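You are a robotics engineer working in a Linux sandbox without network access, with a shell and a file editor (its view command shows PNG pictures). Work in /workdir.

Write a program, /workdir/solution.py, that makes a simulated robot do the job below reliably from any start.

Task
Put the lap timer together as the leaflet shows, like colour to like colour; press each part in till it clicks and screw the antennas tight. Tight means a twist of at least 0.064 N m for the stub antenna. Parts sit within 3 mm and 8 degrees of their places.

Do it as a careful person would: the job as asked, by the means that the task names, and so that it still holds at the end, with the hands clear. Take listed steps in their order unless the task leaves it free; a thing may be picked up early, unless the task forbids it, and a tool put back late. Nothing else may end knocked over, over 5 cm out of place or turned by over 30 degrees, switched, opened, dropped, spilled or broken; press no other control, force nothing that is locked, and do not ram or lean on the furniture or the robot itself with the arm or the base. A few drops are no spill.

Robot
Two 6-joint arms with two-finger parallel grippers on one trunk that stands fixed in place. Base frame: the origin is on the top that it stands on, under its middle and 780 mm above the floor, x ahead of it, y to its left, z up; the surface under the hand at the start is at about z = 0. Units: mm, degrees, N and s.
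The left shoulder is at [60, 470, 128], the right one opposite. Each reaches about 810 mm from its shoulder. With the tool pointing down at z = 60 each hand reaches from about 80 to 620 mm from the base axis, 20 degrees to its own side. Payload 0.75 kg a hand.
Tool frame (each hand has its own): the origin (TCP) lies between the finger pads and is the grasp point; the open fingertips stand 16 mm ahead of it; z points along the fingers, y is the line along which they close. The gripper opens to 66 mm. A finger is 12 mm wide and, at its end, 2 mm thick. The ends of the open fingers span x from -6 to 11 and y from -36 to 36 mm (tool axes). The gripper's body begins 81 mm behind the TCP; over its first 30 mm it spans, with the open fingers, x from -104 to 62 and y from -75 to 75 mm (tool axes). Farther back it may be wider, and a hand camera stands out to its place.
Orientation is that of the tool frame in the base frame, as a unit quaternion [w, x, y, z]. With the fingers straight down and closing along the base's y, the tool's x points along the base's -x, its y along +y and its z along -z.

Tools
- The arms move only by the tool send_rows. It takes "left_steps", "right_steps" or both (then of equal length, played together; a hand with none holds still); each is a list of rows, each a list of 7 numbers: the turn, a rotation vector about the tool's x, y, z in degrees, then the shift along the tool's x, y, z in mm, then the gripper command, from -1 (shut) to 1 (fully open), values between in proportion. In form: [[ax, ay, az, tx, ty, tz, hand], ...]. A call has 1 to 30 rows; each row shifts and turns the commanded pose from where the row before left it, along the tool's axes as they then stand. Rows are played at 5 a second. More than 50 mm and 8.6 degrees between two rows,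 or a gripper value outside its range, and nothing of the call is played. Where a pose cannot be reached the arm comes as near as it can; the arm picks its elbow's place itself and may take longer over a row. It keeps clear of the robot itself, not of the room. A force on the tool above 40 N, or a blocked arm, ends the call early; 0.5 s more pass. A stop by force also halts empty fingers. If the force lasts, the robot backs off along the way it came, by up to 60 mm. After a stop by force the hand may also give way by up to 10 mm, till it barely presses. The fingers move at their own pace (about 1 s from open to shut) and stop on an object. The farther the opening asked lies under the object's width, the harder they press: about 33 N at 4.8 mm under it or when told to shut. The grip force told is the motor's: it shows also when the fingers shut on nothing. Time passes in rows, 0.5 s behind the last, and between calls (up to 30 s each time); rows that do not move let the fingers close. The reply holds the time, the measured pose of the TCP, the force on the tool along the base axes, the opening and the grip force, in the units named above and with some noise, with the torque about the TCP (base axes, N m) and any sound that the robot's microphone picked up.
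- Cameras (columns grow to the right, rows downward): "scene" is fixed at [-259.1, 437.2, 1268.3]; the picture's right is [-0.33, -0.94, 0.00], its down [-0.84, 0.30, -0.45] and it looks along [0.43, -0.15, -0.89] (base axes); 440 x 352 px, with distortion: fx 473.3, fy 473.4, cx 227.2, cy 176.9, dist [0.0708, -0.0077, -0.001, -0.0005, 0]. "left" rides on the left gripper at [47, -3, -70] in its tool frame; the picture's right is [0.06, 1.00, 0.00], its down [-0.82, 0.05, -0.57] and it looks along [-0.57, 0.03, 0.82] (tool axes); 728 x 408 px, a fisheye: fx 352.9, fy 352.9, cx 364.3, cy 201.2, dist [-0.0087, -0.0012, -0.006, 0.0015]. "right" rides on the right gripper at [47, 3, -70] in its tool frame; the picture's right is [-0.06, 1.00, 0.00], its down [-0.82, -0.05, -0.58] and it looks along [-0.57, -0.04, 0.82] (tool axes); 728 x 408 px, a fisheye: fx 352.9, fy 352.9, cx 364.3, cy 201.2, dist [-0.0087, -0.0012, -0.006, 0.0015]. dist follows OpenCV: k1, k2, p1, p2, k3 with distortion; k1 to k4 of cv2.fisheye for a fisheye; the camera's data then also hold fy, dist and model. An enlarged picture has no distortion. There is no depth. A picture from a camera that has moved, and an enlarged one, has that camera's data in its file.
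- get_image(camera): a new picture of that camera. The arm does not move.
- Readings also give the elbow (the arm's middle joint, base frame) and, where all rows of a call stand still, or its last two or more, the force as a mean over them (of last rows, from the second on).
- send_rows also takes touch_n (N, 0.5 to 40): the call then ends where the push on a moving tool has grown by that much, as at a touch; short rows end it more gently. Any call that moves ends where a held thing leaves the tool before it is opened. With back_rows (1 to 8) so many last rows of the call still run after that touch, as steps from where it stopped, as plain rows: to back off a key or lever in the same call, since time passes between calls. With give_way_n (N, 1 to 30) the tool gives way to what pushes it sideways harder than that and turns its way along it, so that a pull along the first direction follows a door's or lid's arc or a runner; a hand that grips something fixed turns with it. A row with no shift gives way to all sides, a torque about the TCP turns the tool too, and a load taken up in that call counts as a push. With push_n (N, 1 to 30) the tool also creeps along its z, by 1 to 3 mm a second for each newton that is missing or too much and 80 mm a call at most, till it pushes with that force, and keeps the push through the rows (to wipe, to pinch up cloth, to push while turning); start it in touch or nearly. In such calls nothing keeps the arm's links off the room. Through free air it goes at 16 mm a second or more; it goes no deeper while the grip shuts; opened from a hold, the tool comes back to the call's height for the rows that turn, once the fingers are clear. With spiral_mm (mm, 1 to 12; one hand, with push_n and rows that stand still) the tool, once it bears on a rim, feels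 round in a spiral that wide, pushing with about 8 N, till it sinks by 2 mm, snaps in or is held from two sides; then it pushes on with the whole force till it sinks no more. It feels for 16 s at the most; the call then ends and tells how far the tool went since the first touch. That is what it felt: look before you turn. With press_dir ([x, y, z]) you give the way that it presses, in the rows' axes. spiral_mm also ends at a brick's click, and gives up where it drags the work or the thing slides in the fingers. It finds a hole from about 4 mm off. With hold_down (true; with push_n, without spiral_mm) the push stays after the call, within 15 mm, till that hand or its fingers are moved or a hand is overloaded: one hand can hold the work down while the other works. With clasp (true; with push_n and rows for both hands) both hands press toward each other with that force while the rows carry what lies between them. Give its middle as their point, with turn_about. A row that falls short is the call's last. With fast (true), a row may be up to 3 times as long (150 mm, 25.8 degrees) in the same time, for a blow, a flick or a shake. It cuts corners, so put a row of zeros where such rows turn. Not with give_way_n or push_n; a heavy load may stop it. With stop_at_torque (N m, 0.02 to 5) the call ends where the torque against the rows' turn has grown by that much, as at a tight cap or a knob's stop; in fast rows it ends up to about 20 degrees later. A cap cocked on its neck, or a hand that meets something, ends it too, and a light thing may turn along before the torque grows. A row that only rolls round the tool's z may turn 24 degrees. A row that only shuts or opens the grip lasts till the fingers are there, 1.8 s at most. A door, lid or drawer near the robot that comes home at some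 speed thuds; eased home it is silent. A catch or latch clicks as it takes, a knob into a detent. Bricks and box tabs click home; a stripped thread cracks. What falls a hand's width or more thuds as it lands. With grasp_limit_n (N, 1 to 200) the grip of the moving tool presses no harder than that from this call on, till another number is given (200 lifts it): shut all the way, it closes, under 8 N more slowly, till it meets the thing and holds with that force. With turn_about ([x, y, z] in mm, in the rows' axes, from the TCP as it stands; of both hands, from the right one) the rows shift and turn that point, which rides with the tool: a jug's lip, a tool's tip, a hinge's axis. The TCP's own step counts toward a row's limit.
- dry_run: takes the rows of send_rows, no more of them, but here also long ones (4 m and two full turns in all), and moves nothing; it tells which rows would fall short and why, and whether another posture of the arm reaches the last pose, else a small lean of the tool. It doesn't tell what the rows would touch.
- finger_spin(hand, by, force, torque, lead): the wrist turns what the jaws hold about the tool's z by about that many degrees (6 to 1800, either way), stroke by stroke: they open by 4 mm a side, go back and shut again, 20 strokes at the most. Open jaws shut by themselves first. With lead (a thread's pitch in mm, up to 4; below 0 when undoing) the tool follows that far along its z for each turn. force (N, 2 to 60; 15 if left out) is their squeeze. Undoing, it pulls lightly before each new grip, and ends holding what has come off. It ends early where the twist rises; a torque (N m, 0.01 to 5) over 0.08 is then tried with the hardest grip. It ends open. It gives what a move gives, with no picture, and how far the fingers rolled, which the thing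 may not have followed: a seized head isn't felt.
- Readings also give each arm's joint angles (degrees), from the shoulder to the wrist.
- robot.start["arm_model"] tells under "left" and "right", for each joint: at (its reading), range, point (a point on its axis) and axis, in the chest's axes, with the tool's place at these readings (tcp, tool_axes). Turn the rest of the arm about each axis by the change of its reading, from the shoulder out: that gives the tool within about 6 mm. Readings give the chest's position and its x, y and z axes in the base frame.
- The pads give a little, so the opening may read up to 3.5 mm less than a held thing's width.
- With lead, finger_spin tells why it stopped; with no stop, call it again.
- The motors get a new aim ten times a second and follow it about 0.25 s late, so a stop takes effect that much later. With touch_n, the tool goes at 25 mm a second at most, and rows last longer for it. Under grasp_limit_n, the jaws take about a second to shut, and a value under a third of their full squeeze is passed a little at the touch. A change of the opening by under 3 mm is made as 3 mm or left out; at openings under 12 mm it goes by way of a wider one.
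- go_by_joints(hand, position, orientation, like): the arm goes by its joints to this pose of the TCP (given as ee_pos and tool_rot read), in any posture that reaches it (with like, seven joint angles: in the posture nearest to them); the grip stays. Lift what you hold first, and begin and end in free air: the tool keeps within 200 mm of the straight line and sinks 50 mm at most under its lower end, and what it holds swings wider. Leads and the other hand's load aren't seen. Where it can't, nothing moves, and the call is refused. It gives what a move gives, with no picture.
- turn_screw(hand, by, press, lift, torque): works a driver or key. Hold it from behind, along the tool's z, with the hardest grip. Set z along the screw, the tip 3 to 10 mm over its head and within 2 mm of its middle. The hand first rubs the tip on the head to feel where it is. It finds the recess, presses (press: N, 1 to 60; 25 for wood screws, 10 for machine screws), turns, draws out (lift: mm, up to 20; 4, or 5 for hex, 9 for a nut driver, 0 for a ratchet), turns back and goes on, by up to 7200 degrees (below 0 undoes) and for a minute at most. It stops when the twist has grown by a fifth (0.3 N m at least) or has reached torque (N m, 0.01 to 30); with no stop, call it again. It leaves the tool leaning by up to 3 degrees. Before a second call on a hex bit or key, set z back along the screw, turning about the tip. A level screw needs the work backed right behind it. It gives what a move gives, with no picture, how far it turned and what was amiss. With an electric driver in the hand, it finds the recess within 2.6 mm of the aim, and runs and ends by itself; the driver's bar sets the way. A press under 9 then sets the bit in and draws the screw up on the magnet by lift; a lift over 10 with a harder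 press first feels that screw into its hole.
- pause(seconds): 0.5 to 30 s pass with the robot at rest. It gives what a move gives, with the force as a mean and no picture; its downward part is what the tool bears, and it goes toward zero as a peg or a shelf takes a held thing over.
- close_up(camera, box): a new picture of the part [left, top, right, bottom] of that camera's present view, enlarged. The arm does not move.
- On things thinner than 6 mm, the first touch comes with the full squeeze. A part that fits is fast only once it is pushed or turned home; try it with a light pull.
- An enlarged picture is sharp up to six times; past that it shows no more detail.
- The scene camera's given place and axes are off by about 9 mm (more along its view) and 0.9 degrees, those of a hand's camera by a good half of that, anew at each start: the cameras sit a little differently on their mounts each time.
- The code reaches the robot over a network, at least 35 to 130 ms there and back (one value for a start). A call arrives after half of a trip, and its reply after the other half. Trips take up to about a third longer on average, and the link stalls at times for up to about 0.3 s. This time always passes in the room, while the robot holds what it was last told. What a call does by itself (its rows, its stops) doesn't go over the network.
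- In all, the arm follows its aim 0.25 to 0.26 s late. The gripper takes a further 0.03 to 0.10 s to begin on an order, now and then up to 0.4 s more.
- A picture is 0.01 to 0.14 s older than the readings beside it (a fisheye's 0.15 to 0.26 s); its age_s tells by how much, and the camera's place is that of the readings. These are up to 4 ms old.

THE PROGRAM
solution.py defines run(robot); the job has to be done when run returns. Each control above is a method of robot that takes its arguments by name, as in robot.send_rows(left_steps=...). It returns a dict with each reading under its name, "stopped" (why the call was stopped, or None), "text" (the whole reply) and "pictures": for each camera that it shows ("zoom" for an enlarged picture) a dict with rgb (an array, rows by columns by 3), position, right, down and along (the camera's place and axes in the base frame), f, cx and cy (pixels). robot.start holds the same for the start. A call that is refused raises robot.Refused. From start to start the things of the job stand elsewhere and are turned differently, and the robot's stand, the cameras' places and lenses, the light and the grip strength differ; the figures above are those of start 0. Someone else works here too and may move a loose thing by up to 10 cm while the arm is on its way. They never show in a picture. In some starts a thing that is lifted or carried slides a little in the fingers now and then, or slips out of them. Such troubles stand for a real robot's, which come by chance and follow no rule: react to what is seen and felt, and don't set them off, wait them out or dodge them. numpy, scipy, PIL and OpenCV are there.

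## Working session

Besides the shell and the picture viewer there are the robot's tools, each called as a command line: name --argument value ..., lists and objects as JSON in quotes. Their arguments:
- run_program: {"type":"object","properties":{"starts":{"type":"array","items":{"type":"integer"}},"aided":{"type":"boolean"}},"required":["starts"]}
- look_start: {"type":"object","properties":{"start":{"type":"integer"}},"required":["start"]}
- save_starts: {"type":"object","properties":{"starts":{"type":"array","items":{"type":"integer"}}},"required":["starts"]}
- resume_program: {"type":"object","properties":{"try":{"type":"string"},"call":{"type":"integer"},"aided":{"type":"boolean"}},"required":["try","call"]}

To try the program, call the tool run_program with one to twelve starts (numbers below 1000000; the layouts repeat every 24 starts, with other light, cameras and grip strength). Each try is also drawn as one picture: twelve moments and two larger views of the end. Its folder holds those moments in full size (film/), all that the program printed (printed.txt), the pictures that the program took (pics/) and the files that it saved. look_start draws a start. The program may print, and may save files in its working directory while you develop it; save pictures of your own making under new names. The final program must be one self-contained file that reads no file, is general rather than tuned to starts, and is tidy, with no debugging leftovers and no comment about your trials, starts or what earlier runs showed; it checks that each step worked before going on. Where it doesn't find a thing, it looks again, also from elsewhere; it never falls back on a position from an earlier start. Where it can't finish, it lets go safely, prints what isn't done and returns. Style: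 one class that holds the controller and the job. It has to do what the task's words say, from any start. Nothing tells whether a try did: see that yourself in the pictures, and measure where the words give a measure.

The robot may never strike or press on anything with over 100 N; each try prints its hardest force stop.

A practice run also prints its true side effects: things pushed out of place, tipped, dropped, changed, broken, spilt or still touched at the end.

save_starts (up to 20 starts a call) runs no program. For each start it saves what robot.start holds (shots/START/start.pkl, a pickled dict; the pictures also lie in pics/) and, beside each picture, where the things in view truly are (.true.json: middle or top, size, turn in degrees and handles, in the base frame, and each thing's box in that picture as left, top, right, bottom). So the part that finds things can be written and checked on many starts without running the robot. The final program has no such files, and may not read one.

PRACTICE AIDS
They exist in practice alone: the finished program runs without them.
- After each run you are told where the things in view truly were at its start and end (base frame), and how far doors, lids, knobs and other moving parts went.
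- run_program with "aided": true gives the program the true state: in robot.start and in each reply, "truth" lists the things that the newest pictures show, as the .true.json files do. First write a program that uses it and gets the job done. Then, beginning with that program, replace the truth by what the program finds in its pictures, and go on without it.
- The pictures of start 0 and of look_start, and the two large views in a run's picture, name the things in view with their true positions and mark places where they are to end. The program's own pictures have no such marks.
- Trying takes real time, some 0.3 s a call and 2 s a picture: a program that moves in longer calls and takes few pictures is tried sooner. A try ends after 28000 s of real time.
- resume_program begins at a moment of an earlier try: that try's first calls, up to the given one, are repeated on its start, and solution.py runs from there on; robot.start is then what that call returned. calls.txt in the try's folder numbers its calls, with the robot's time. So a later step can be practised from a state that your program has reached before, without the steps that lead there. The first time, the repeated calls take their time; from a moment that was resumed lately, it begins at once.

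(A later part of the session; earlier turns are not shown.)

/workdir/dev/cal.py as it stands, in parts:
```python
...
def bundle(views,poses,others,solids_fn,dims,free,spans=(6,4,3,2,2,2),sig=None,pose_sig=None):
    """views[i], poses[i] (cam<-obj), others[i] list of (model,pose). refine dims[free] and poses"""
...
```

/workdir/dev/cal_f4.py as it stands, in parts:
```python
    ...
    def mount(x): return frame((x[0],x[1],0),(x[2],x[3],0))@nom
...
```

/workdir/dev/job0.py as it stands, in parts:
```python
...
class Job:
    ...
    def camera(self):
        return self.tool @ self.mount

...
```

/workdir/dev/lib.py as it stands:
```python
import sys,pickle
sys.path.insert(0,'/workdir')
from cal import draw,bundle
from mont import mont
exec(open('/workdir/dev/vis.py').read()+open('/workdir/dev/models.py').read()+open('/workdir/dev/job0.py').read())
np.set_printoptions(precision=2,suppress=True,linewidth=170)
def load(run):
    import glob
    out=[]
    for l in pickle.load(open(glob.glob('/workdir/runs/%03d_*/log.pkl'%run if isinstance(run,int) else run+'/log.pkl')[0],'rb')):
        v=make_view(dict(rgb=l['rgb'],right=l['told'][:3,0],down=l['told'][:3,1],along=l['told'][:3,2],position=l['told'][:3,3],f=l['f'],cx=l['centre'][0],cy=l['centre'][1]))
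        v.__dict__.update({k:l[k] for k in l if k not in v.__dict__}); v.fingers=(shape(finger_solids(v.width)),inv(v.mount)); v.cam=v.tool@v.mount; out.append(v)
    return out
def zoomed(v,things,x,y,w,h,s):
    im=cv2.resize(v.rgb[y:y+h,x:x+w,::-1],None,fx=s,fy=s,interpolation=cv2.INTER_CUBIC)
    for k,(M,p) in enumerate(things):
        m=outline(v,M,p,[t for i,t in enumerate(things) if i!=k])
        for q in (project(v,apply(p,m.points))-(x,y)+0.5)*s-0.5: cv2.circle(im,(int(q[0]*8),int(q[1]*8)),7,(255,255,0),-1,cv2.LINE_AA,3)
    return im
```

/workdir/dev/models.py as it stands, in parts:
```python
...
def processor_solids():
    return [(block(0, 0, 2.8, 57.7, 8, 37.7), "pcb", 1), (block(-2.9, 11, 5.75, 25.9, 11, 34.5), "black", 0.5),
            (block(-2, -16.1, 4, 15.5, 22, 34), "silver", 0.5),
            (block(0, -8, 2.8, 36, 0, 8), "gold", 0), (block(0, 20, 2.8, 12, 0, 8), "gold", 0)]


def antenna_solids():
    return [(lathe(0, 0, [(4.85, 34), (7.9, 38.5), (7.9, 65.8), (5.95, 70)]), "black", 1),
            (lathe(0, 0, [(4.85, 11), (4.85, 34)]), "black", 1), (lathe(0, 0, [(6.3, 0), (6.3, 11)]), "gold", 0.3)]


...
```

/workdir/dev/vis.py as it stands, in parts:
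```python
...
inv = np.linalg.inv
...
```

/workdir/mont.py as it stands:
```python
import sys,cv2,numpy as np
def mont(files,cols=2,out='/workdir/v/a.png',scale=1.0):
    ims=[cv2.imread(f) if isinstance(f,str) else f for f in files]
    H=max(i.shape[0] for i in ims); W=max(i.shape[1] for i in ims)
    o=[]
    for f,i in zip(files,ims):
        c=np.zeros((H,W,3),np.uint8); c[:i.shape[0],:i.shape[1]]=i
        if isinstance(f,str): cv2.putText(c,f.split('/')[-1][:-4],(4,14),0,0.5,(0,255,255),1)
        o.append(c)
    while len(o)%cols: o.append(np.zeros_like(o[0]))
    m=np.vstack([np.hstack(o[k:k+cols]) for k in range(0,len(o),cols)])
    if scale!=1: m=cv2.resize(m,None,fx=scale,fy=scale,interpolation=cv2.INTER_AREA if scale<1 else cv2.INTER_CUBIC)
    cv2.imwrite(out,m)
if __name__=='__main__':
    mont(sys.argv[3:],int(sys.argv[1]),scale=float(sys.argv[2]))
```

View /workdir/v/a.png

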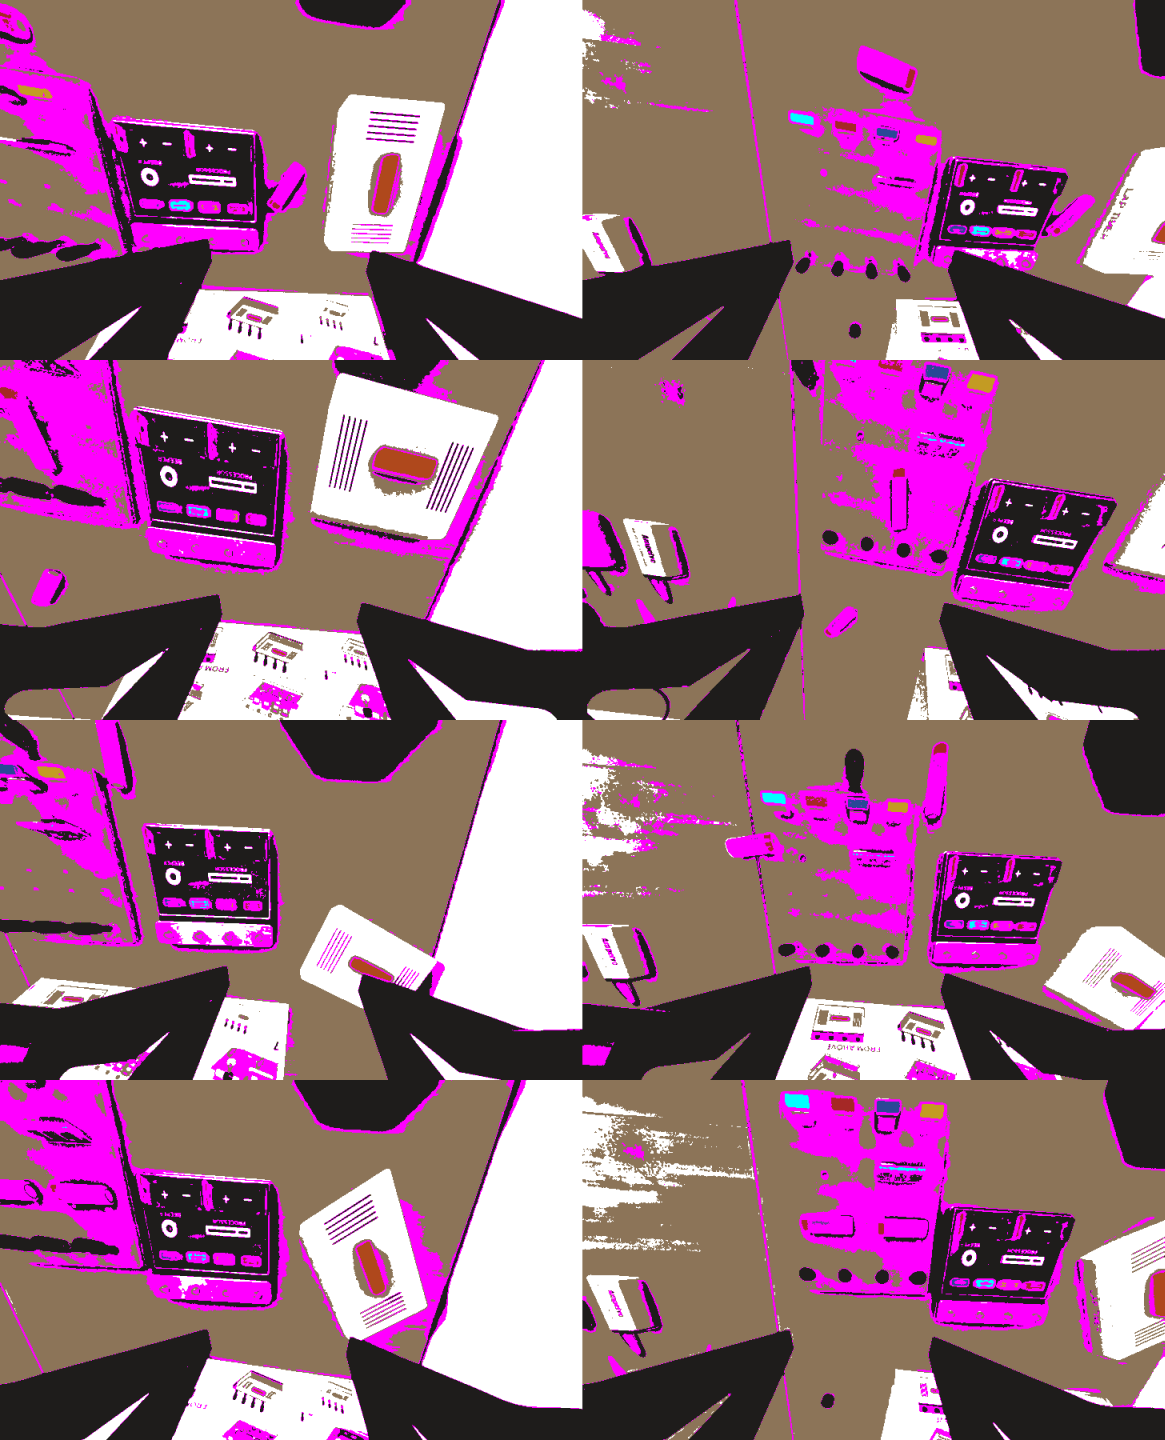

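```bash
cd /workdir/dev; mkdir -p old; cp vis.py models.py job0.py dbg0.py lib.py old/
cat > p1_vision.py <<'E'
"""Puts the lap timer together with the left arm, guided by its hand camera.

Every thing is described by a few convex solids. Their outlines are fitted to the edges in the hand camera's
pictures, which gives the fingers, the part and its place in one and the same picture, whatever the arm's own errors.
"""
from itertools import product
from types import SimpleNamespace

import cv2
import numpy as np
from numpy.linalg import inv, norm
from scipy.spatial import ConvexHull
from scipy.spatial.transform import Rotation

COLOURS = dict(red=(165, 40, 38), yellow=(195, 155, 35), green=(50, 130, 60), blue=(42, 72, 150),
               white=(190, 185, 180), grey=(105, 105, 106), board=(36, 48, 38), black=(30, 28, 27),
               hole=(22, 20, 18), gold=(165, 125, 50), wood=(140, 116, 88), rack=(122, 94, 58),
               silver=(165, 152, 138), pcb=(36, 92, 54), purple=(112, 55, 150), orange=(175, 72, 28),
               cream=(160, 152, 142))
OPPONENT = np.array([[0.35, 0.35, 0.35], [0.71, -0.71, 0.0], [0.41, 0.41, -0.82]], np.float32)
NEAR, WIDE = [174, 0, 554, 380], [64, 0, 664, 408]
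DOWN = np.diag([-1.0, 1.0, -1.0, 1.0])
UP = np.array([0.0, 0.0, 1.0])


# Geometry

def frame(position=(0, 0, 0), turn=(0, 0, 0)):
    """A 4 x 4 pose from a position and a rotation vector in degrees or a rotation matrix."""
    pose = np.eye(4)
    turn = np.asarray(turn, float)
    pose[:3, :3] = turn if turn.ndim == 2 else Rotation.from_rotvec(turn, degrees=True).as_matrix()
    pose[:3, 3] = position
    return pose


def twist(pose):
    """Position and rotation vector (degrees) of a pose, as six numbers."""
    return np.r_[pose[:3, 3], Rotation.from_matrix(pose[:3, :3]).as_rotvec(degrees=True)]


def apply(pose, points):
    return np.asarray(points, float) @ pose[:3, :3].T + pose[:3, 3]


def unit(vectors):
    return vectors / (norm(vectors, axis=-1, keepdims=True) + 1e-12)


def angle(first, second):
    return np.degrees(np.arccos(np.clip((unit(first) * unit(second)).sum(-1), -1, 1)))


def wrap(degrees):
    return (degrees + 180) % 360 - 180


def spin(degrees):
    return frame(turn=(0, 0, degrees))


def lifted(pose, height):
    return frame((0, 0, height)) @ pose


def backed(pose, distance):
    return pose @ frame((0, 0, -distance))


def gap(goal, pose):
    """The shift and the turn, in base axes, from one pose to another."""
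    return np.r_[goal[:3, 3] - pose[:3, 3], twist(goal @ inv(pose))[3:]]


def plumb(axis):
    """The shortest turn, as a rotation vector in degrees, from straight up to an axis."""
    return unit(np.cross(UP, axis)) * angle(UP, axis)


def heading(pose):
    """The turn about the vertical that is left when a pose's z is set upright."""
    return twist(frame(turn=-plumb(pose[:3, 2])) @ pose)[5]


def leeway(pose, pivot, deviations):
    """Covariance, in a pose's own axes, of shifts along and turns about the axes of a pivot pose."""
    pivot = inv(pose) @ pivot
    axes = pivot[:3, :3]
    lever = np.block([[axes, np.radians(np.cross(pivot[:3, 3], axes.T)).T], [np.zeros((3, 3)), axes]]) * deviations
    return lever @ lever.T


def block(x, y, size_x, size_y, bottom, top, corner=0.0, bevel=0.0):
    """Corner points of an upright box with rounded corners and a bevelled top."""
    angles = np.radians([0, 30, 60, 90] if corner > 2 else [0, 90] if corner else [45])
    levels = [(bottom, 0), (top - bevel, 0), (top, bevel)] if bevel else [(bottom, 0), (top, 0)]
    return np.array([(x + i * (size_x / 2 - corner - inset + corner * np.cos(a)),
                      y + j * (size_y / 2 - corner - inset + corner * np.sin(a)), z)
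                     for z, inset in levels for i in (-1, 1) for j in (-1, 1) for a in angles])


def lathe(x, y, profile, sides=24):
    """Points of an upright round body, from (radius, height) pairs."""
    angles = np.arange(sides) * 2 * np.pi / sides
    return np.array([(x + r * np.cos(a), y + r * np.sin(a), z) for r, z in profile for a in angles])


def moved(solids, pose):
    return [(apply(pose, points), colour, weight) for points, colour, weight in solids]


def shape(solids):
    """Edges and planes of convex solids, each given as (points, colour, weight of its outline in a fit)."""
    ends, normals, owner, planes, first, count = [], [], [], [], [], 0
    for index, (points, _, _) in enumerate(solids):
        hull = ConvexHull(points)
        faces = hull.equations
        for face, (corners, neighbours) in enumerate(zip(hull.simplices, hull.neighbors)):
            for k, other in enumerate(neighbours):
                if other > face and faces[face, :3] @ faces[other, :3] < 0.9999:
                    ends.append((count + corners[k - 1], count + corners[k - 2]))
                    normals.append((faces[face, :3], faces[other, :3]))
                    owner.append(index)
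        first.append(len(planes))
        planes.extend(np.unique(faces.round(5), axis=0))
        count += len(points)
    return SimpleNamespace(solids=solids, points=np.vstack([s[0] for s in solids]), ends=np.array(ends),
                           normals=np.array(normals), owner=np.array(owner), planes=np.array(planes, np.float32),
                           first=np.array(first), colours=np.array([COLOURS[s[1]] for s in solids], float),
                           weights=np.array([s[2] for s in solids], float))


def wireframe(model, pitch=9.0):
    """Points along a model's edges, about a pitch apart."""
    points = np.vstack([np.linspace(a, b, 2 + int(norm(b - a) / pitch)) for a, b in model.points[model.ends]])
    return points[np.unique((points / 4).round(), axis=0, return_index=True)[1]]


def cast(model, pose, rays):
    """Distance to the first solid along each camera ray, and which solid that is."""
    back = inv(pose)
    slope = (rays @ back[:3, :3].T).astype(np.float32) @ model.planes[:, :3].T
    slope[np.abs(slope) < 1e-9] = 1e-9
    depth = -(model.planes[:, :3] @ back[:3, 3] + model.planes[:, 3]).astype(np.float32) / slope
    enter = np.maximum.reduceat(np.where(slope < 0, depth, -1e9), model.first, axis=1)
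    leave = np.minimum.reduceat(np.where(slope > 0, depth, 1e9), model.first, axis=1)
    enter = np.where((enter < leave) & (enter > 0), enter, np.inf)
    return enter.min(1), enter.argmin(1)


# Pictures

def camera_pose(picture):
    axes = Rotation.from_matrix(np.array([picture[k] for k in ("right", "down", "along")]).T).as_matrix()
    return frame(picture["position"], axes)


def white_balance(rgb):
    """The gain for each colour channel that gives the desk, the warmer of the bright areas, its usual colour."""
    pixels = rgb.reshape(-1, 3).astype(float)
    pixels = pixels[pixels.sum(1) > 0.7 * np.percentile(pixels.sum(1), 70)]
    warmth = np.clip((pixels[:, 0] - pixels[:, 2]) / pixels.sum(1) * 700 + 50, 0, 255).astype(np.uint8)
    return COLOURS["wood"] / np.median(pixels[warmth > cv2.threshold(warmth, 0, 1, cv2.THRESH_OTSU)[0]], axis=0)


def make_view(picture, gain):
    """An undistorted picture, ready for fitting."""
    rgb = cv2.GaussianBlur((picture["rgb"] * gain).astype(np.float32), (0, 0), 0.8)
    return SimpleNamespace(tones=rgb @ OPPONENT.T, hsv=cv2.cvtColor(rgb, cv2.COLOR_RGB2HSV), f=picture["f"],
                           centre=np.array([picture["cx"], picture["cy"]]), size=np.array(rgb.shape[1::-1]))


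def project(view, points):
    return points[..., :2] / np.maximum(points[..., 2:], 1.0) * view.f + view.centre


def rays_of(view, pixels):
    flat = (np.asarray(pixels, float) - view.centre) / view.f
    return unit(np.concatenate([flat, np.ones_like(flat[..., :1])], -1))


def sample(image, pixels, border=cv2.BORDER_REPLICATE):
    pixels = pixels.astype(np.float32)
    return cv2.remap(image, pixels[..., 0], pixels[..., 1], cv2.INTER_LINEAR, borderMode=border)


def blobs(view, colour):
    """Middles and areas, in pixels, of the patches of a colour."""
    hue, saturation, value = cv2.split(view.hsv)
    if colour == "black":
        mask = value < 52
    else:
        wanted = cv2.cvtColor(np.float32([[COLOURS[colour]]]), cv2.COLOR_RGB2HSV)[0, 0, 0]
        width, least = (11, 0.58) if wanted < 70 else (26, 0.3)
        mask = (np.abs(wrap(hue - wanted)) < width) & (saturation > least) & (value > 55)
    mask = cv2.morphologyEx(mask.astype(np.uint8), cv2.MORPH_OPEN if colour == "black" else cv2.MORPH_CLOSE, np.ones((5, 5)))
    _, _, stats, middles = cv2.connectedComponentsWithStats(mask)
    return middles[1:], stats[1:, cv2.CC_STAT_AREA]


def paleness(view):
    """A picture that is 1 on paper and paint, -1 on wood and 0 on anything dark."""
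    _, saturation, value = cv2.split(view.hsv)
    return np.clip((0.22 - saturation) * 15, -1, 1) * (value > 60)


def outline(view, model, pose, others, count=500):
    """Visible points of a model's outlines, with their direction and the change of colour across them."""
    eye = inv(pose)[:3, 3]
    a, b = model.points[model.ends[:, 0]], model.points[model.ends[:, 1]]
    facing = np.einsum("eki,ei->ek", model.normals, eye - a) > 0
    pa, pb = apply(pose, a), apply(pose, b)
    ua, ub = project(view, pa), project(view, pb)
    keep = (facing[:, 0] != facing[:, 1]) & (model.weights[model.owner] > 0) & (pa[:, 2] > 15) & (pb[:, 2] > 15)
    keep &= (np.maximum(ua, ub) > 0).all(1) & (np.minimum(ua, ub) < view.size).all(1)
    length = np.where(keep, np.minimum(norm(ub - ua, axis=1), 800), 0)
    total = np.cumsum(length)
    marks = np.arange(1.0, total[-1], max(2.0, total[-1] / (2 * count)))
    edge = np.searchsorted(total, marks)
    part = ((total[edge] - marks) / length[edge])[:, None]
    points = a[edge] * (1 - part) + b[edge] * part
    pixels = project(view, apply(pose, points))
    out = unit(ub - ua)[edge] @ np.array([[0, 1], [-1, 0]])
    towards = project(view, apply(pose, points + 0.1 * model.normals[edge].sum(1))) - pixels
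    out *= np.sign((out * towards).sum(1))[:, None]
    inside = ((pixels > 3) & (pixels < view.size - 4)).all(1)
    edge, points, pixels, out = (v[inside] for v in (edge, points, pixels, out))
    rays = rays_of(view, np.vstack([pixels - 1.2 * out, pixels + 2.0 * out]))
    depth, solid = cast(model, pose, rays)
    colour = np.where(np.isfinite(depth)[:, None], model.colours[solid], COLOURS["wood"])
    own = np.where(np.isfinite(depth), solid, -1)
    for other, other_pose in others:
        other_depth, other_solid = cast(other, other_pose, rays)
        nearer = other_depth < depth
        depth[nearer], colour[nearer], own[nearer] = other_depth[nearer], other.colours[other_solid[nearer]], -1
    n, solid = len(edge), model.owner[edge]
    step = (colour[n:] - colour[:n]) @ OPPONENT.T
    seen = (own[:n] == solid) & (norm(step, axis=1) > 18) & (depth[n:] > norm(points - eye, axis=1) - 2.5)
    return SimpleNamespace(points=points[seen], out=out[seen], step=step[seen], solid=solid[seen], edge=edge[seen],
                           weight=model.weights[solid[seen]])


def response(change, step):
    """How well changes of colour agree with the expected steps: about 1 for a full match."""
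    size = norm(step, axis=1)[:, None]
    along = np.einsum("nki,ni->nk", change, step) / size
    aside = np.sqrt(np.maximum((change ** 2).sum(2) - along ** 2, 0))
    return (along - 0.5 * aside) / (0.3 * size)


def match(view, marks, pixels, span):
    """For each outline point, the offset to the best edge within span pixels, and its strength."""
    offsets = np.arange(-span - 2, span + 3)
    profile = sample(view.tones, pixels[:, None] + offsets[:, None] * marks.out[:, None])
    strength = response(profile[:, 2:] - profile[:, :-2], marks.step)
    left, mid, right = strength[:, :-2], strength[:, 1:-1], strength[:, 2:]
    peaks = np.where((mid >= left) & (mid > right), np.clip(mid, 0, 1.5), 0)
    best = (np.sqrt(peaks) * np.exp(-0.5 * (offsets[2:-2] / span) ** 2)).argmax(1)
    rows = np.arange(len(best))
    left, mid, right, peak = (v[rows, best] for v in (left, mid, right, peaks))
    fine = np.clip(0.5 * (left - right) / np.minimum(left - 2 * mid + right, -1e-6), -0.5, 0.5)
    return offsets[2:-2][best] + fine, np.clip((peak - 0.15) / 0.35, 0, 1)


def best_shift(view, marks, pixels, span):
    """The shift in the picture that lays an outline best on the picture's edges."""
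    stride = max(1, len(pixels) // 200)
    pixels, out, step = pixels[::stride], marks.out[::stride], marks.step[::stride]
    pitch = max(2.0, span / 20)
    line = np.arange(-span, span + 1, pitch)
    shifts = np.stack(np.meshgrid(line, line), -1).reshape(-1, 2)
    soft = cv2.GaussianBlur(view.tones, (0, 0), 0.5 * pitch)
    spots = pixels[:, None] + shifts
    change = sample(soft, spots + pitch * out[:, None]) - sample(soft, spots - pitch * out[:, None])
    score = np.clip(response(change, step), 0, 1.5).mean(0)
    return shifts[(score * (1 - 0.1 * (shifts ** 2).sum(1) / span ** 2)).argmax()]


def slopes(view, pose, points):
    """Pixel motion of model points for a shift (mm) and a turn (degrees) in the model's own axes."""
    seen = apply(pose, points)
    lens = np.zeros((len(points), 2, 3))
    lens[:, 0, 0] = lens[:, 1, 1] = view.f / seen[:, 2]
    lens[:, :, 2] = -view.f * seen[:, :2] / seen[:, 2:] ** 2
    lens = lens @ pose[:3, :3]
    return np.concatenate([lens, np.radians(np.cross(points[:, None], lens))], 2)


def fit(view, model, guess, spread, others=(), search=0, spans=(12, 8, 5, 3, 2, 2)):
    """Fit a model's pose in the camera to the picture's edges.

    spread is the covariance of the guess in the model's own axes, others are (model, pose) pairs that hide it or
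    lie behind it, and search is how many pixels the guess may be off. The score is the matched share of the outline.
    """
    prior, pose = inv(spread), guess
    for turn, span in enumerate(((search,) if search else ()) + tuple(spans)):
        if turn < 3 or turn == len(spans) - 2:
            marks = outline(view, model, pose, others)
        if len(marks.points) < 15:
            return SimpleNamespace(pose=guess, score=0.0, count=0)
        pixels = project(view, apply(pose, marks.points))
        if search and turn == 0:
            offset = marks.out @ best_shift(view, marks, pixels, span)
            strength, span = np.ones(len(offset)), 1e3
        else:
            offset, strength = match(view, marks, pixels, span)
        goal = (pixels * marks.out).sum(1) + offset
        for _ in range(3):
            miss = goal - (project(view, apply(pose, marks.points)) * marks.out).sum(1)
            rows = np.einsum("ni,nij->nj", marks.out, slopes(view, pose, marks.points))
            noise = 1.5 + 0.5 * min(span, 12)
            weight = marks.weight * strength / (1 + (miss / (0.3 * span)) ** 2) / noise ** 2
            change = np.linalg.solve(rows.T @ (rows * weight[:, None]) + prior,
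                                     rows.T @ (weight * miss) - prior @ twist(inv(guess) @ pose))
            pose = pose @ frame(change[:3], change[3:])
    score = np.average(strength * (np.abs(miss) < 1.5), weights=marks.weight)
    return SimpleNamespace(pose=pose, score=score, count=len(miss))
E
cat cal.py | head -60; cat cal_misc.py; grep -n "true\|cell\|hood\|card\|beeper" ../runs/012_start3/*.txt | grep -v calls.txt | head -5; ls ../runs/012_start3 | head -8
```

```text
import sys,pickle
sys.path.insert(0,'/workdir/dev'); sys.path.insert(0,'/workdir')
from vis import *
np.set_printoptions(precision=2,suppress=True,linewidth=170)
def draw(view,model,pose,others=(),im=None,res=None):
    im=view.rgb[...,::-1].copy() if im is None else im
    m=res.marks if res is not None and res.marks is not None else outline(view,model,pose,others)
    px=project(view,apply(pose,m.points))
    for i,p in enumerate(px):
        c=(255,255,0) if not hasattr(m,'good') else (0,255,0) if m.good[i]>0.5 else (255,0,255)
        cv2.circle(im,(int(round(p[0]*8)),int(round(p[1]*8))),7,c,-1,cv2.LINE_AA,3)
    return im
def tool_of(r,h='left'):
    q=r[h+'_tool_rot']; return frame(r[h+'_ee_pos'],Rotation.from_quat([q[1],q[2],q[3],q[0]]).as_matrix())
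def bundle(views,poses,others,solids_fn,dims,free,spans=(6,4,3,2,2,2),sig=None,pose_sig=None):
    """views[i], poses[i] (cam<-obj), others[i] list of (model,pose). refine dims[free] and poses"""
    dims=dict(dims); d0=dict(dims); poses=list(poses); p0=list(poses); K=len(free)
    for span in spans:
        model=shape(solids_fn(dims)); dV=[]
        for k in free:
            d=dict(dims); d[k]+=0.01
            dV.append((np.vstack([s[0] for s in solids_fn(d)])-model.points)/0.01)
        dV=np.array(dV)
        N=K+6*len(views); H=np.zeros((N,N)); g=np.zeros(N); ms=[]
        for i,(v,p) in enumerate(zip(views,poses)):
            m=outline(v,model,p,others[i],900)
            px=project(v,apply(p,m.points)); off,st=match(v,m,px,span)
            rows=np.einsum('ni,nij->nj',m.out,slopes(v,p,m.points))
            e=model.ends[m.edge]
            dX=dV[:,e[:,0]]*(1-m.part)+dV[:,e[:,1]]*m.part
            J=np.zeros((len(px),N)); J[:,:K]=np.einsum('ni,kni->nk',rows[:,:3],dX); J[:,K+6*i:K+6*i+6]=rows
            w=m.weight*st/(1+(off/(0.3*span))**2)/4
            H+=J.T@(J*w[:,None]); g+=J.T@(w*off); ms.append(np.mean(st*(abs(off)<1)))
            ps=np.array([20,20,20,5,5,5.]) if pose_sig is None else np.array(pose_sig,float)
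            sl=slice(K+6*i,K+6*i+6); H[sl,sl]+=np.diag(1/ps**2); g[sl]-=twist(inv(p0[i])@p)/ps**2
        for j,k in enumerate(free):
            H[j,j]+=1/2.**2; g[j]-=(dims[k]-d0[k])/2.**2
        x=np.linalg.solve(H,g)
        for j,k in enumerate(free): dims[k]+=x[j]
        for i in range(len(views)): poses[i]=poses[i]@frame(x[K+6*i:K+6*i+3],x[K+6*i+3:K+6*i+6])
    sd=np.sqrt(np.diag(inv(H)))
    print(', '.join('%s=%.2f(%.2f)'%(k,dims[k],sd[j]) for j,k in enumerate(free))); print('match',np.array(ms))
    return dims,poses
def finger_solids(w):
    S=[]
    for s in(-1,1):
        S.append((np.array([(x,s*(w/2+y),z) for x,y,z in [(6,0,16),(-6,0,16),(6,2,16),(-6,2,16),(18,0,-45),(-18,0,-45),(18,22,-45),(-18,22,-45)]]),'black',1))
    return S
from lib import *
from cal import tool_of
L={l[0]:l for l in pickle.load(open('/workdir/runs/007_start3/log.pkl','rb'))['log']}
def beeper(d): d=SimpleNamespace(**d); return [(lathe(0,0,[(d.r,d.zb),(d.r,21.5),(d.r-.5,22)]),'black',1),(lathe(0,0,[(4,0),(4,d.zb)]),'black',1)]
def cell(d):
    d=SimpleNamespace(**d); R=frame((0,0,9),(-90,0,0))
    return moved([(lathe(0,0,[(d.r,-32.5+d.red),(d.r,d.e-1),(d.r-1,d.e)]),'purple',1),(lathe(0,0,[(d.r-1,-32.5),(d.r,-31.5),(d.r,-32.5+d.red)]),'red',1)],R)
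def hood(d):
    d=SimpleNamespace(**d)
    S=[(block(0,0,d.sx,d.sy,0,d.top,d.c,d.b),'cream',1),(block(0,0,d.hx,d.hy,d.top,64,d.hc,d.hb),'orange',1)]
    for s in(-1,1):
        for i in range(5): S.append((block(0,s*(d.v0+i*d.vp),d.vl,d.vw,d.top-.02,d.top+.02),'hole',1))
    return S
ims=[]
HD=dict(sx=114,sy=172,top=46,c=6,b=2,hx=14,hy=52,hc=3,hb=1.5,v0=42,vp=7,vl=56,vw=2)
V=[];P=[];O=[]
for n,S,pose in(('e0',beeper(dict(r=11,zb=9)),frame((173,225,0))),('c0',cell(dict(r=9,red=9,e=32.5)),frame((149,311,0),(0,0,14))),*[(h,hood(HD),frame((327,485,0),(0,0,-77))) for h in('h0','h1','h2')]):
    _,p,_,r=L[n]; v=make_view(p); F=(shape(finger_solids(66)),inv(v.told)@tool_of(r)); M=shape(S)
    f=fit(v,M,inv(v.told)@pose,[10,10,5,2,2,5],[F],search=50); print(n,f.score,twist(inv(pose)@v.told@f.pose))
    if n[0]=='h': V.append(v);P.append(f.pose);O.append([F])
    else: ims.append(draw(v,M,f.pose,[F])[100:500,150:650])
D2,P=bundle(V,P,O,hood,HD,[k for k in HD if k not in('sy',)],spans=(25,20,15,12,10,8,6,4,3,2,2))
ims+=[cv2.resize(draw(v,shape(hood(D2)),p,o),(500,500)) for v,p,o in zip(V,P,O)]
mont(ims,3)
../runs/012_start3/printed.txt:153:===== beeper 56
../runs/012_start3/printed.txt:182:===== cell1 67
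../runs/012_start3/printed.txt:212:===== cell2 78
../runs/012_start3/printed.txt:243:===== hood 89
calls.txt
film
film.png
log.pkl
p000.png
p001.png
p002.png
p003.png
```

```bash
cd /workdir/dev; grep -n "=====" ../runs/012_start3/printed.txt; python3 - <<'E'
from lib import *
V=load(12); print(len(V),[ (i,int(v.f)) for i,v in enumerate(V) if v.f!=V[0].f])
E
sed -n '/===== proc/,/===== beeper/p' ../runs/012_start3/printed.txt | cut -c1-150; sed -n '/===== ant0/,$p' ../runs/012_start3/printed.txt | cut -c1-170|head -60
```

```text
3:===== red 1
32:===== yellow 12
61:===== green 23
97:===== blue 34
126:===== proc 45
153:===== beeper 56
182:===== cell1 67
212:===== cell2 78
243:===== hood 89
260:===== ant0 101
113 [(5, 1177), (16, 1177), (27, 1177), (38, 1177), (49, 1177), (60, 1177), (71, 1177), (82, 1177), (93, 1177), (95, 253), (96, 253), (97, 253), (98, 253), (99, 253), (105, 1177)]
===== proc 45
locate 0.79 547 [274.74  69.62  -1.45] lean [-0.42 -1.2   0.  ] rise -3.64
locate 0.86 605 [274.43  69.18  -1.51] lean [-0.26 -1.22  0.  ] rise -3.36
   settle [ 0.04 -0.29 -6.24 -0.18 -0.34  0.33]
   settle [ 0.04  0.11 -0.64  0.06 -0.    0.21]
gripped t 162.2 tool [243.5  111.9   46.44   0.06  -0.11  -1.72] F [0.4, -0.5, 5.2] [0.49, -0.07, 6.01] T [-0.01, 0.12, 0.04] w 56.8 32.8
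up t 165.4 tool [244.   111.6  149.84   0.4   -0.23  -1.49] F [0.5, -0.2, -3.2] [0.62, -1.17, -4.06] T [-0.16, -0.09, 0.02] w 56.8 32.9
held 0.7259795924054625 [-0.82  0.89 -0.29 -0.34  1.27 -0.14]
held 0.66 [-0.63  0.84 -0.12 -0.42  0.88 -0.32]
locate 0.77 331 [298.59 292.43  -1.14] lean [-0.54 -1.28  0.  ] rise -3.19
   tip [ 3.06  0.22 43.96 -1.13 -0.83 -0.45]
held 0.58 [-0.35  0.87  0.16 -0.31  0.27 -0.19]
locate 0.68 297 [298.7  292.47  -1.16] lean [-0.55 -1.19  0.  ] rise -2.93
   tip [ 1.04 -0.52 21.11 -0.07 -0.91  0.07]
held 0.71 [-0.75  0.78 -0.2  -0.49  1.1  -0.12]
locate 0.61 314 [298.58 292.19  -1.19] lean [-0.5  -1.18  0.  ] rise -3.05
   tip [-0.14  0.29 13.67  0.04  0.89  0.06]
held 0.70 [-0.82  0.73 -0.19 -0.64  1.3  -0.19]
locate 0.59 312 [298.72 292.26  -1.2 ] lean [-0.54 -1.21  0.  ] rise -3.08
   tip [-0.3  -0.12 11.4  -0.12  0.38  0.23]
before t 173.7 tool [284.52 318.34  63.94   0.51  -0.92  -0.78] F [4.7, -2.9, -1.2] [4.75, -2.73, -0.2] T [0.09, 0.2, 0.02] w 56.8 32.9
   ! ['the left tool went since the first touch: [-1.7, 1.2, -8.3]', 'heard: snap', 'stopped in row 10 (left hand): it sank and bears again, or is hel
pushed t 180.7 tool [283.9  318.5   53.12  -0.09  -2.32  -0.78] F [-1.5, 2.1, 2.0] [0.71, 0.9, 10.0] T [-0.13, -0.17, 0.01] w 56.8 32.8
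held 0.77 [-1.98  0.78  0.05 -0.67  3.21 -0.49]
locate 0.52 314 [298.65 292.13  -1.18] lean [-0.51 -1.25  0.  ] rise -3.01
   tip [-0.59 -0.18  0.9  -0.73  0.69 -0.05]
open t 182.2 tool [284.   318.5   53.29  -0.09  -2.36  -0.78] F [-1.7, 1.2, -0.5] [-1.75, 1.32, 0.0] T [-0.11, -0.15, -0.03] w 62.8 0.1
===== beeper 56
===== ant0 101
locate 0.76 476 [274.31  71.98  -1.28] lean [-0.29 -2.08  0.  ] rise -3.25
locate 0.76 454 [274.07  72.2   -1.26] lean [-0.28 -2.16  0.  ] rise -3.31
   settle [-0.14  0.23 -6.09 -0.16 -0.12 -0.11]
   settle [-0.74 -0.27  0.11 -0.05 -0.12 -0.23]
gripped t 342.9 tool [355.1  140.2   69.69   0.05   0.01  -1.03] F [2.1, -3.0, 3.7] [1.96, -2.92, 3.4] T [0.12, 0.13, 0.03] w 14.4 33.1
up t 345.8 tool [356.8  139.8  149.79   0.27   0.01  -0.68] F [1.2, -2.0, -3.2] [0.84, -1.27, -3.2] T [-0.12, -0.16, -0.01] w 14.4 33.6
held 0.7786472134481166 [-0.6  -0.23  1.9  -1.13  0.98  0.06]
held 0.73 [-0.59 -0.28  2.38 -1.23  0.64 -0.  ]
locate 0.66 185 [301.97 293.65  -1.08] lean [ 0.16 -2.81  0.  ] rise -2.81
   tip [-1.91 -3.17 38.72 -0.1  -1.43 -0.6 ]
held 0.78 [-0.62 -0.22  2.59 -1.16  0.53 -0.  ]
locate 0.80 190 [302.55 293.61  -1.14] lean [ 0.63 -3.88  0.  ] rise -2.04
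   tip [ 0.93  0.1  20.91  0.   -1.21  0.24]
held 0.81 [-0.62 -0.19  2.69 -1.12  0.47 -0.  ]
locate 0.79 179 [302.58 293.4   -1.15] lean [ 0.79 -4.23  0.  ] rise -2.14
   tip [ 0.43  0.51 11.92  0.27 -0.44  0.16]
held 0.82 [-0.63 -0.16  2.69 -1.09  0.47 -0.  ]
locate 0.80 187 [302.66 293.07  -1.12] lean [ 0.78 -4.41  0.  ] rise -2.43
   tip [ 1.58 -0.4  10.63 -0.23 -0.4   0.01]
before t 353.8 tool [367.58 356.59 104.38   0.85  -0.88  -1.11] F [-4.6, 0.7, 0.3] [-4.57, 1.49, -0.1] T [0.11, 0.18, -0.01] w 14.4 32.8
   ! ['the left tool went since the first touch: [1.7, 0.0, -2.1]']
pushed t 372.7 tool [372.9  355.4   91.77   0.32  -1.56  -1.7 ] F [-3.6, 2.2, 6.8] [1.18, -0.3, 7.99] T [-0.06, -0.06, 0.03] w 14.4 33.3
held 0.80 [-2.35  1.04  4.17  0.1   2.87 -0.  ]
locate 0.80 264 [302.   293.44  -1.18] lean [ 0.7  -4.42  0.  ] rise -2.30
   tip [ 6.9  -1.45 -0.12  0.32  1.29 -0.54]
   ! ['fingers rolled: 8.0', 'strokes: 1', 'stopped: the grip shut on nothing']
time: 387.8
left_ee_pos: [374.7, 354.1, 92.9]
left_tool_rot: [-0.022, 0.082, 0.996, 0.009]
left_force: [-0.9, 0.2, 0.1]
left_mean force: [-0.32, -0.1, 1.03]
left_torque: [0.01, -0.1, -0.03]
left_width: 0.0
left_gripper_force: 25.4
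left_joint angles: [20.4, 3.0, 0.0, 113.0, -0.3, 66.6, 11.1]
left_elbow: [130.9, 444.1, 424.0]
right_ee_pos: [287.1, -31.1, 258.3]
right_tool_rot: [-0.004, -0.002, 1.0, -0.005]
right_force: [0.8, -1.0, 0.0]
right_mean force: [-0.07, -0.19, 0.08]
right_torque: [0.0, 0.02, 0.03]
right_width: 66.0
right_gripper_force: 0.1
right_joint angles: [62.6, 35.1, 0.0, 31.6, 0.3, 114.0, 62.4]
right_elbow: [161.9, -274.0, 338.9]
chest position: [0.0, 0.1, 128.1]
chest axes: [[1.0, 0.0, 0.0], [0.0, 1.0, 0.0], [0.0, 0.0, 1.0]]
hardest press of base, trunk or arm so far: 42 N
stops so far: 1
fingers rolled: 8.0
strokes: 1
stopped: the grip shut on nothing
open t 387.8 tool [374.82 354.16  90.75   0.4   -2.04  -9.37] F [-0.9, 0.2, 0.1] [-0.32, -0.1, 1.03] T [0.01, -0.1, -0.03] w 0.0 25.4
```

```bash
cd /workdir/dev; cat > t4.py <<'E'
from lib import *
V=load(12); ims=[]
for k,S,h in ((48,processor_solids(),41),(104,antenna_solids(),68)):
    v=V[k]; M=shape(S); f=fit(v,M,inv(v.mount)@inv(frame((0,0,h))@DOWN),(1.5,1,1.5,2,4,3),[v.fingers],search=20)
    v.rgb=cv2.convertScaleAbs(v.rgb,alpha=1.4)
    ims.append(zoomed(v,[(M,f.pose),v.fingers],164,150,400,300,1.8))
for k in (109,110):
    v=V[k]; v.rgb=cv2.convertScaleAbs(v.rgb,alpha=1.4); ims.append(zoomed(v,[],164,100,400,300,1.8))
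mont(ims,2)
E
python3 t4.py
```

```text
(no output)
```

View /workdir/v/a.png

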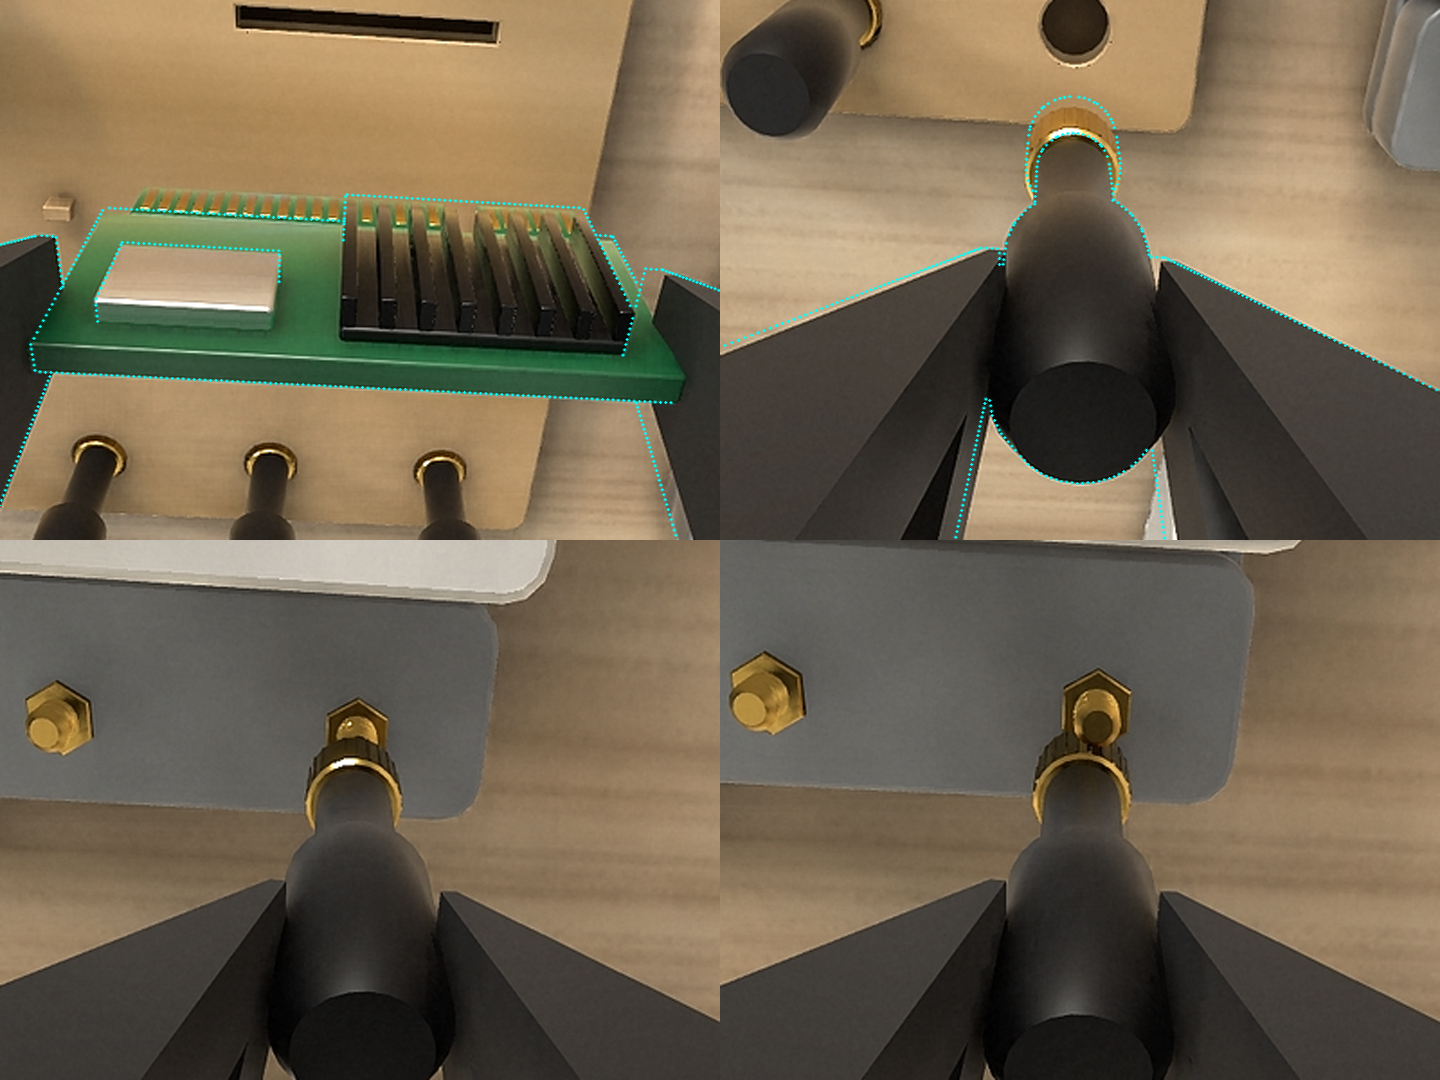

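```bash
cd /workdir/dev; python3 - <<'E'
import json,glob
T=json.load(open(glob.glob('/workdir/shots/3/pics/*scene*.true.json')[0])); T=T if isinstance(T,list) else T.get('things',T)
seen=set()
for t in T:
    if t['name'] not in seen: print({k:t[k] for k in t if k!='box'})
    seen.add(t['name'])
E
cat > t4.py <<'E'
from lib import *
V=load(12)
COLOURS['brass']=(85,62,25)
def ant(d):
    d=SimpleNamespace(**d)
    return [(lathe(0,0,[(d.rs,d.z1),(d.rb,d.z2),(d.rb,d.z3),(d.rt,70)]),"black",1),(lathe(0,0,[(d.rs,d.zn),(d.rs,d.z1)]),"black",1),
      (lathe(0,0,[(d.rn,d.z0),(d.rn,d.zn-0.5)]),"brass",1),(lathe(0,0,[(d.rn,d.zn-0.5),(d.rn-0.3,d.zn)]),"gold",1)]
D=dict(rs=4.85,z1=34,rb=7.9,z2=38.5,z3=65.8,rt=5.95,zn=11,rn=6.3,z0=0)
vs=[];ps=[];os_=[]
M=shape(ant(D))
for k in (104,105,106,107,108):
    v=V[k]; f=fit(v,M,inv(v.mount)@inv(frame((0,0,66))@DOWN),(1.5,1,1.5,2,4,3),[v.fingers],search=20); vs.append(v);ps.append(f.pose);os_.append([v.fingers]); print(f.score,twist(frame((0,0,68))@DOWN@v.mount@f.pose))
D2,ps=bundle(vs,ps,os_,ant,D,['z0','rn','zn','rs'],pose_sig=[3,3,3,3,3,1])
for v,p in zip(vs,ps): print(twist(frame((0,0,68))@DOWN@v.mount@p))
M=shape(ant(D2))
for v in vs: v.rgb=cv2.convertScaleAbs(v.rgb,alpha=1.5)
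ims=[zoomed(vs[1],[(M,ps[1]),vs[1].fingers],200,0,330,330,2),zoomed(vs[2],[(M,ps[2]),vs[2].fingers],280,170,165,165,4)]
mont(ims,2)
E
python3 t4.py
```

```text
{'name': 'red receiver card', 'centre': [193.0, 42.0, 24.0], 'size': [26.0, 9.0, 39.0], 'yaw': -90.0, 'tilt': 0, 'foot_top_z': [5.0, 44.0]}
{'name': 'yellow receiver card', 'centre': [193.0, 134.0, 24.0], 'size': [26.0, 9.0, 39.0], 'yaw': -90.0, 'tilt': 0, 'foot_top_z': [5.0, 44.0]}
{'name': 'green receiver card', 'centre': [193.0, -4.0, 24.0], 'size': [26.0, 9.0, 39.0], 'yaw': -90.0, 'tilt': 0, 'foot_top_z': [5.0, 44.0]}
{'name': 'blue receiver card', 'centre': [193.0, 88.0, 24.0], 'size': [26.0, 9.0, 39.0], 'yaw': -90.0, 'tilt': 0, 'foot_top_z': [5.0, 44.0]}
{'name': 'processor card', 'centre': [238.0, 107.0, 24.0], 'size': [58.0, 9.0, 38.0], 'yaw': -90.0, 'tilt': 0, 'foot_top_z': [5.0, 43.0]}
{'name': 'round beeper', 'centre': [173.0, 225.0, 11.0], 'size': [22.0, 22.0, 22.0], 'yaw': -142.0, 'tilt': 0, 'foot_top_z': [0.0, 22.0]}
{'name': 'purple cell', 'centre': [436.0, 25.0, 9.0], 'size': [65.0, 18.0, 18.0], 'yaw': 46.0, 'tilt': 0, 'foot_top_z': [0.0, 18.0]}
{'name': 'timer hood', 'centre': [327.0, 485.0, 32.0], 'size': [172.0, 114.0, 64.0], 'yaw': -167.0, 'tilt': 0, 'foot_top_z': [0.0, 64.0]}
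{'name': 'stub antenna', 'centre': [353.0, 134.0, 39.0], 'size': [16.0, 16.0, 70.0], 'yaw': -90.0, 'tilt': 0, 'foot_top_z': [4.0, 74.0]}
{'name': 'timer parts rack', 'centre': [272.0, 65.0, 10.0], 'size': [190.0, 203.0, 19.0], 'yaw': -90.0, 'tilt': 0, 'foot_top_z': [0.0, 19.0]}
{'name': 'timer base', 'centre': [297.0, 290.0, 18.0], 'size': [172.0, 150.0, 36.0], 'yaw': -90.0, 'tilt': 0, 'foot_top_z': [0.0, 36.0]}
{'name': 'flight battery', 'centre': [367.0, -250.0, 19.0], 'size': [36.0, 76.0, 38.0], 'yaw': -90.0, 'tilt': 0, 'foot_top_z': [0.0, 38.0]}
0.6961677313756687 [ 0.27 -0.23  3.79 -1.11 -1.1  -0.07]
0.7265480575464407 [ 0.25 -0.21  4.35 -1.13 -1.39 -0.48]
0.7494997964715643 [ 0.29 -0.16  3.78 -1.05 -1.12 -0.18]
0.7569704805633501 [ 0.26 -0.11  3.72 -1.   -1.04 -0.  ]
0.7902216268899112 [ 0.25 -0.1   3.76 -1.   -1.05 -0.06]Traceback (most recent call last):
  File "/workdir/dev/t4.py", line 13, in <module>
    D2,ps=bundle(vs,ps,os_,ant,D,['z0','rn','zn','rs'],pose_sig=[3,3,3,3,3,1])
          ~~~~~~^^^^^^^^^^^^^^^^^^^^^^^^^^^^^^^^^^^^^^^^^^^^^^^^^^^^^^^^^^^^^^
  File "/workdir/dev/cal.py", line 19, in bundle
    model=shape(solids_fn(dims)); dV=[]
  File "/workdir/dev/vis.py", line 74, in shape
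    colours=np.array([COLOURS[s[1]] for s in solids], float),
                      ~~~~~~~^^^^^^
KeyError: 'brass'
```

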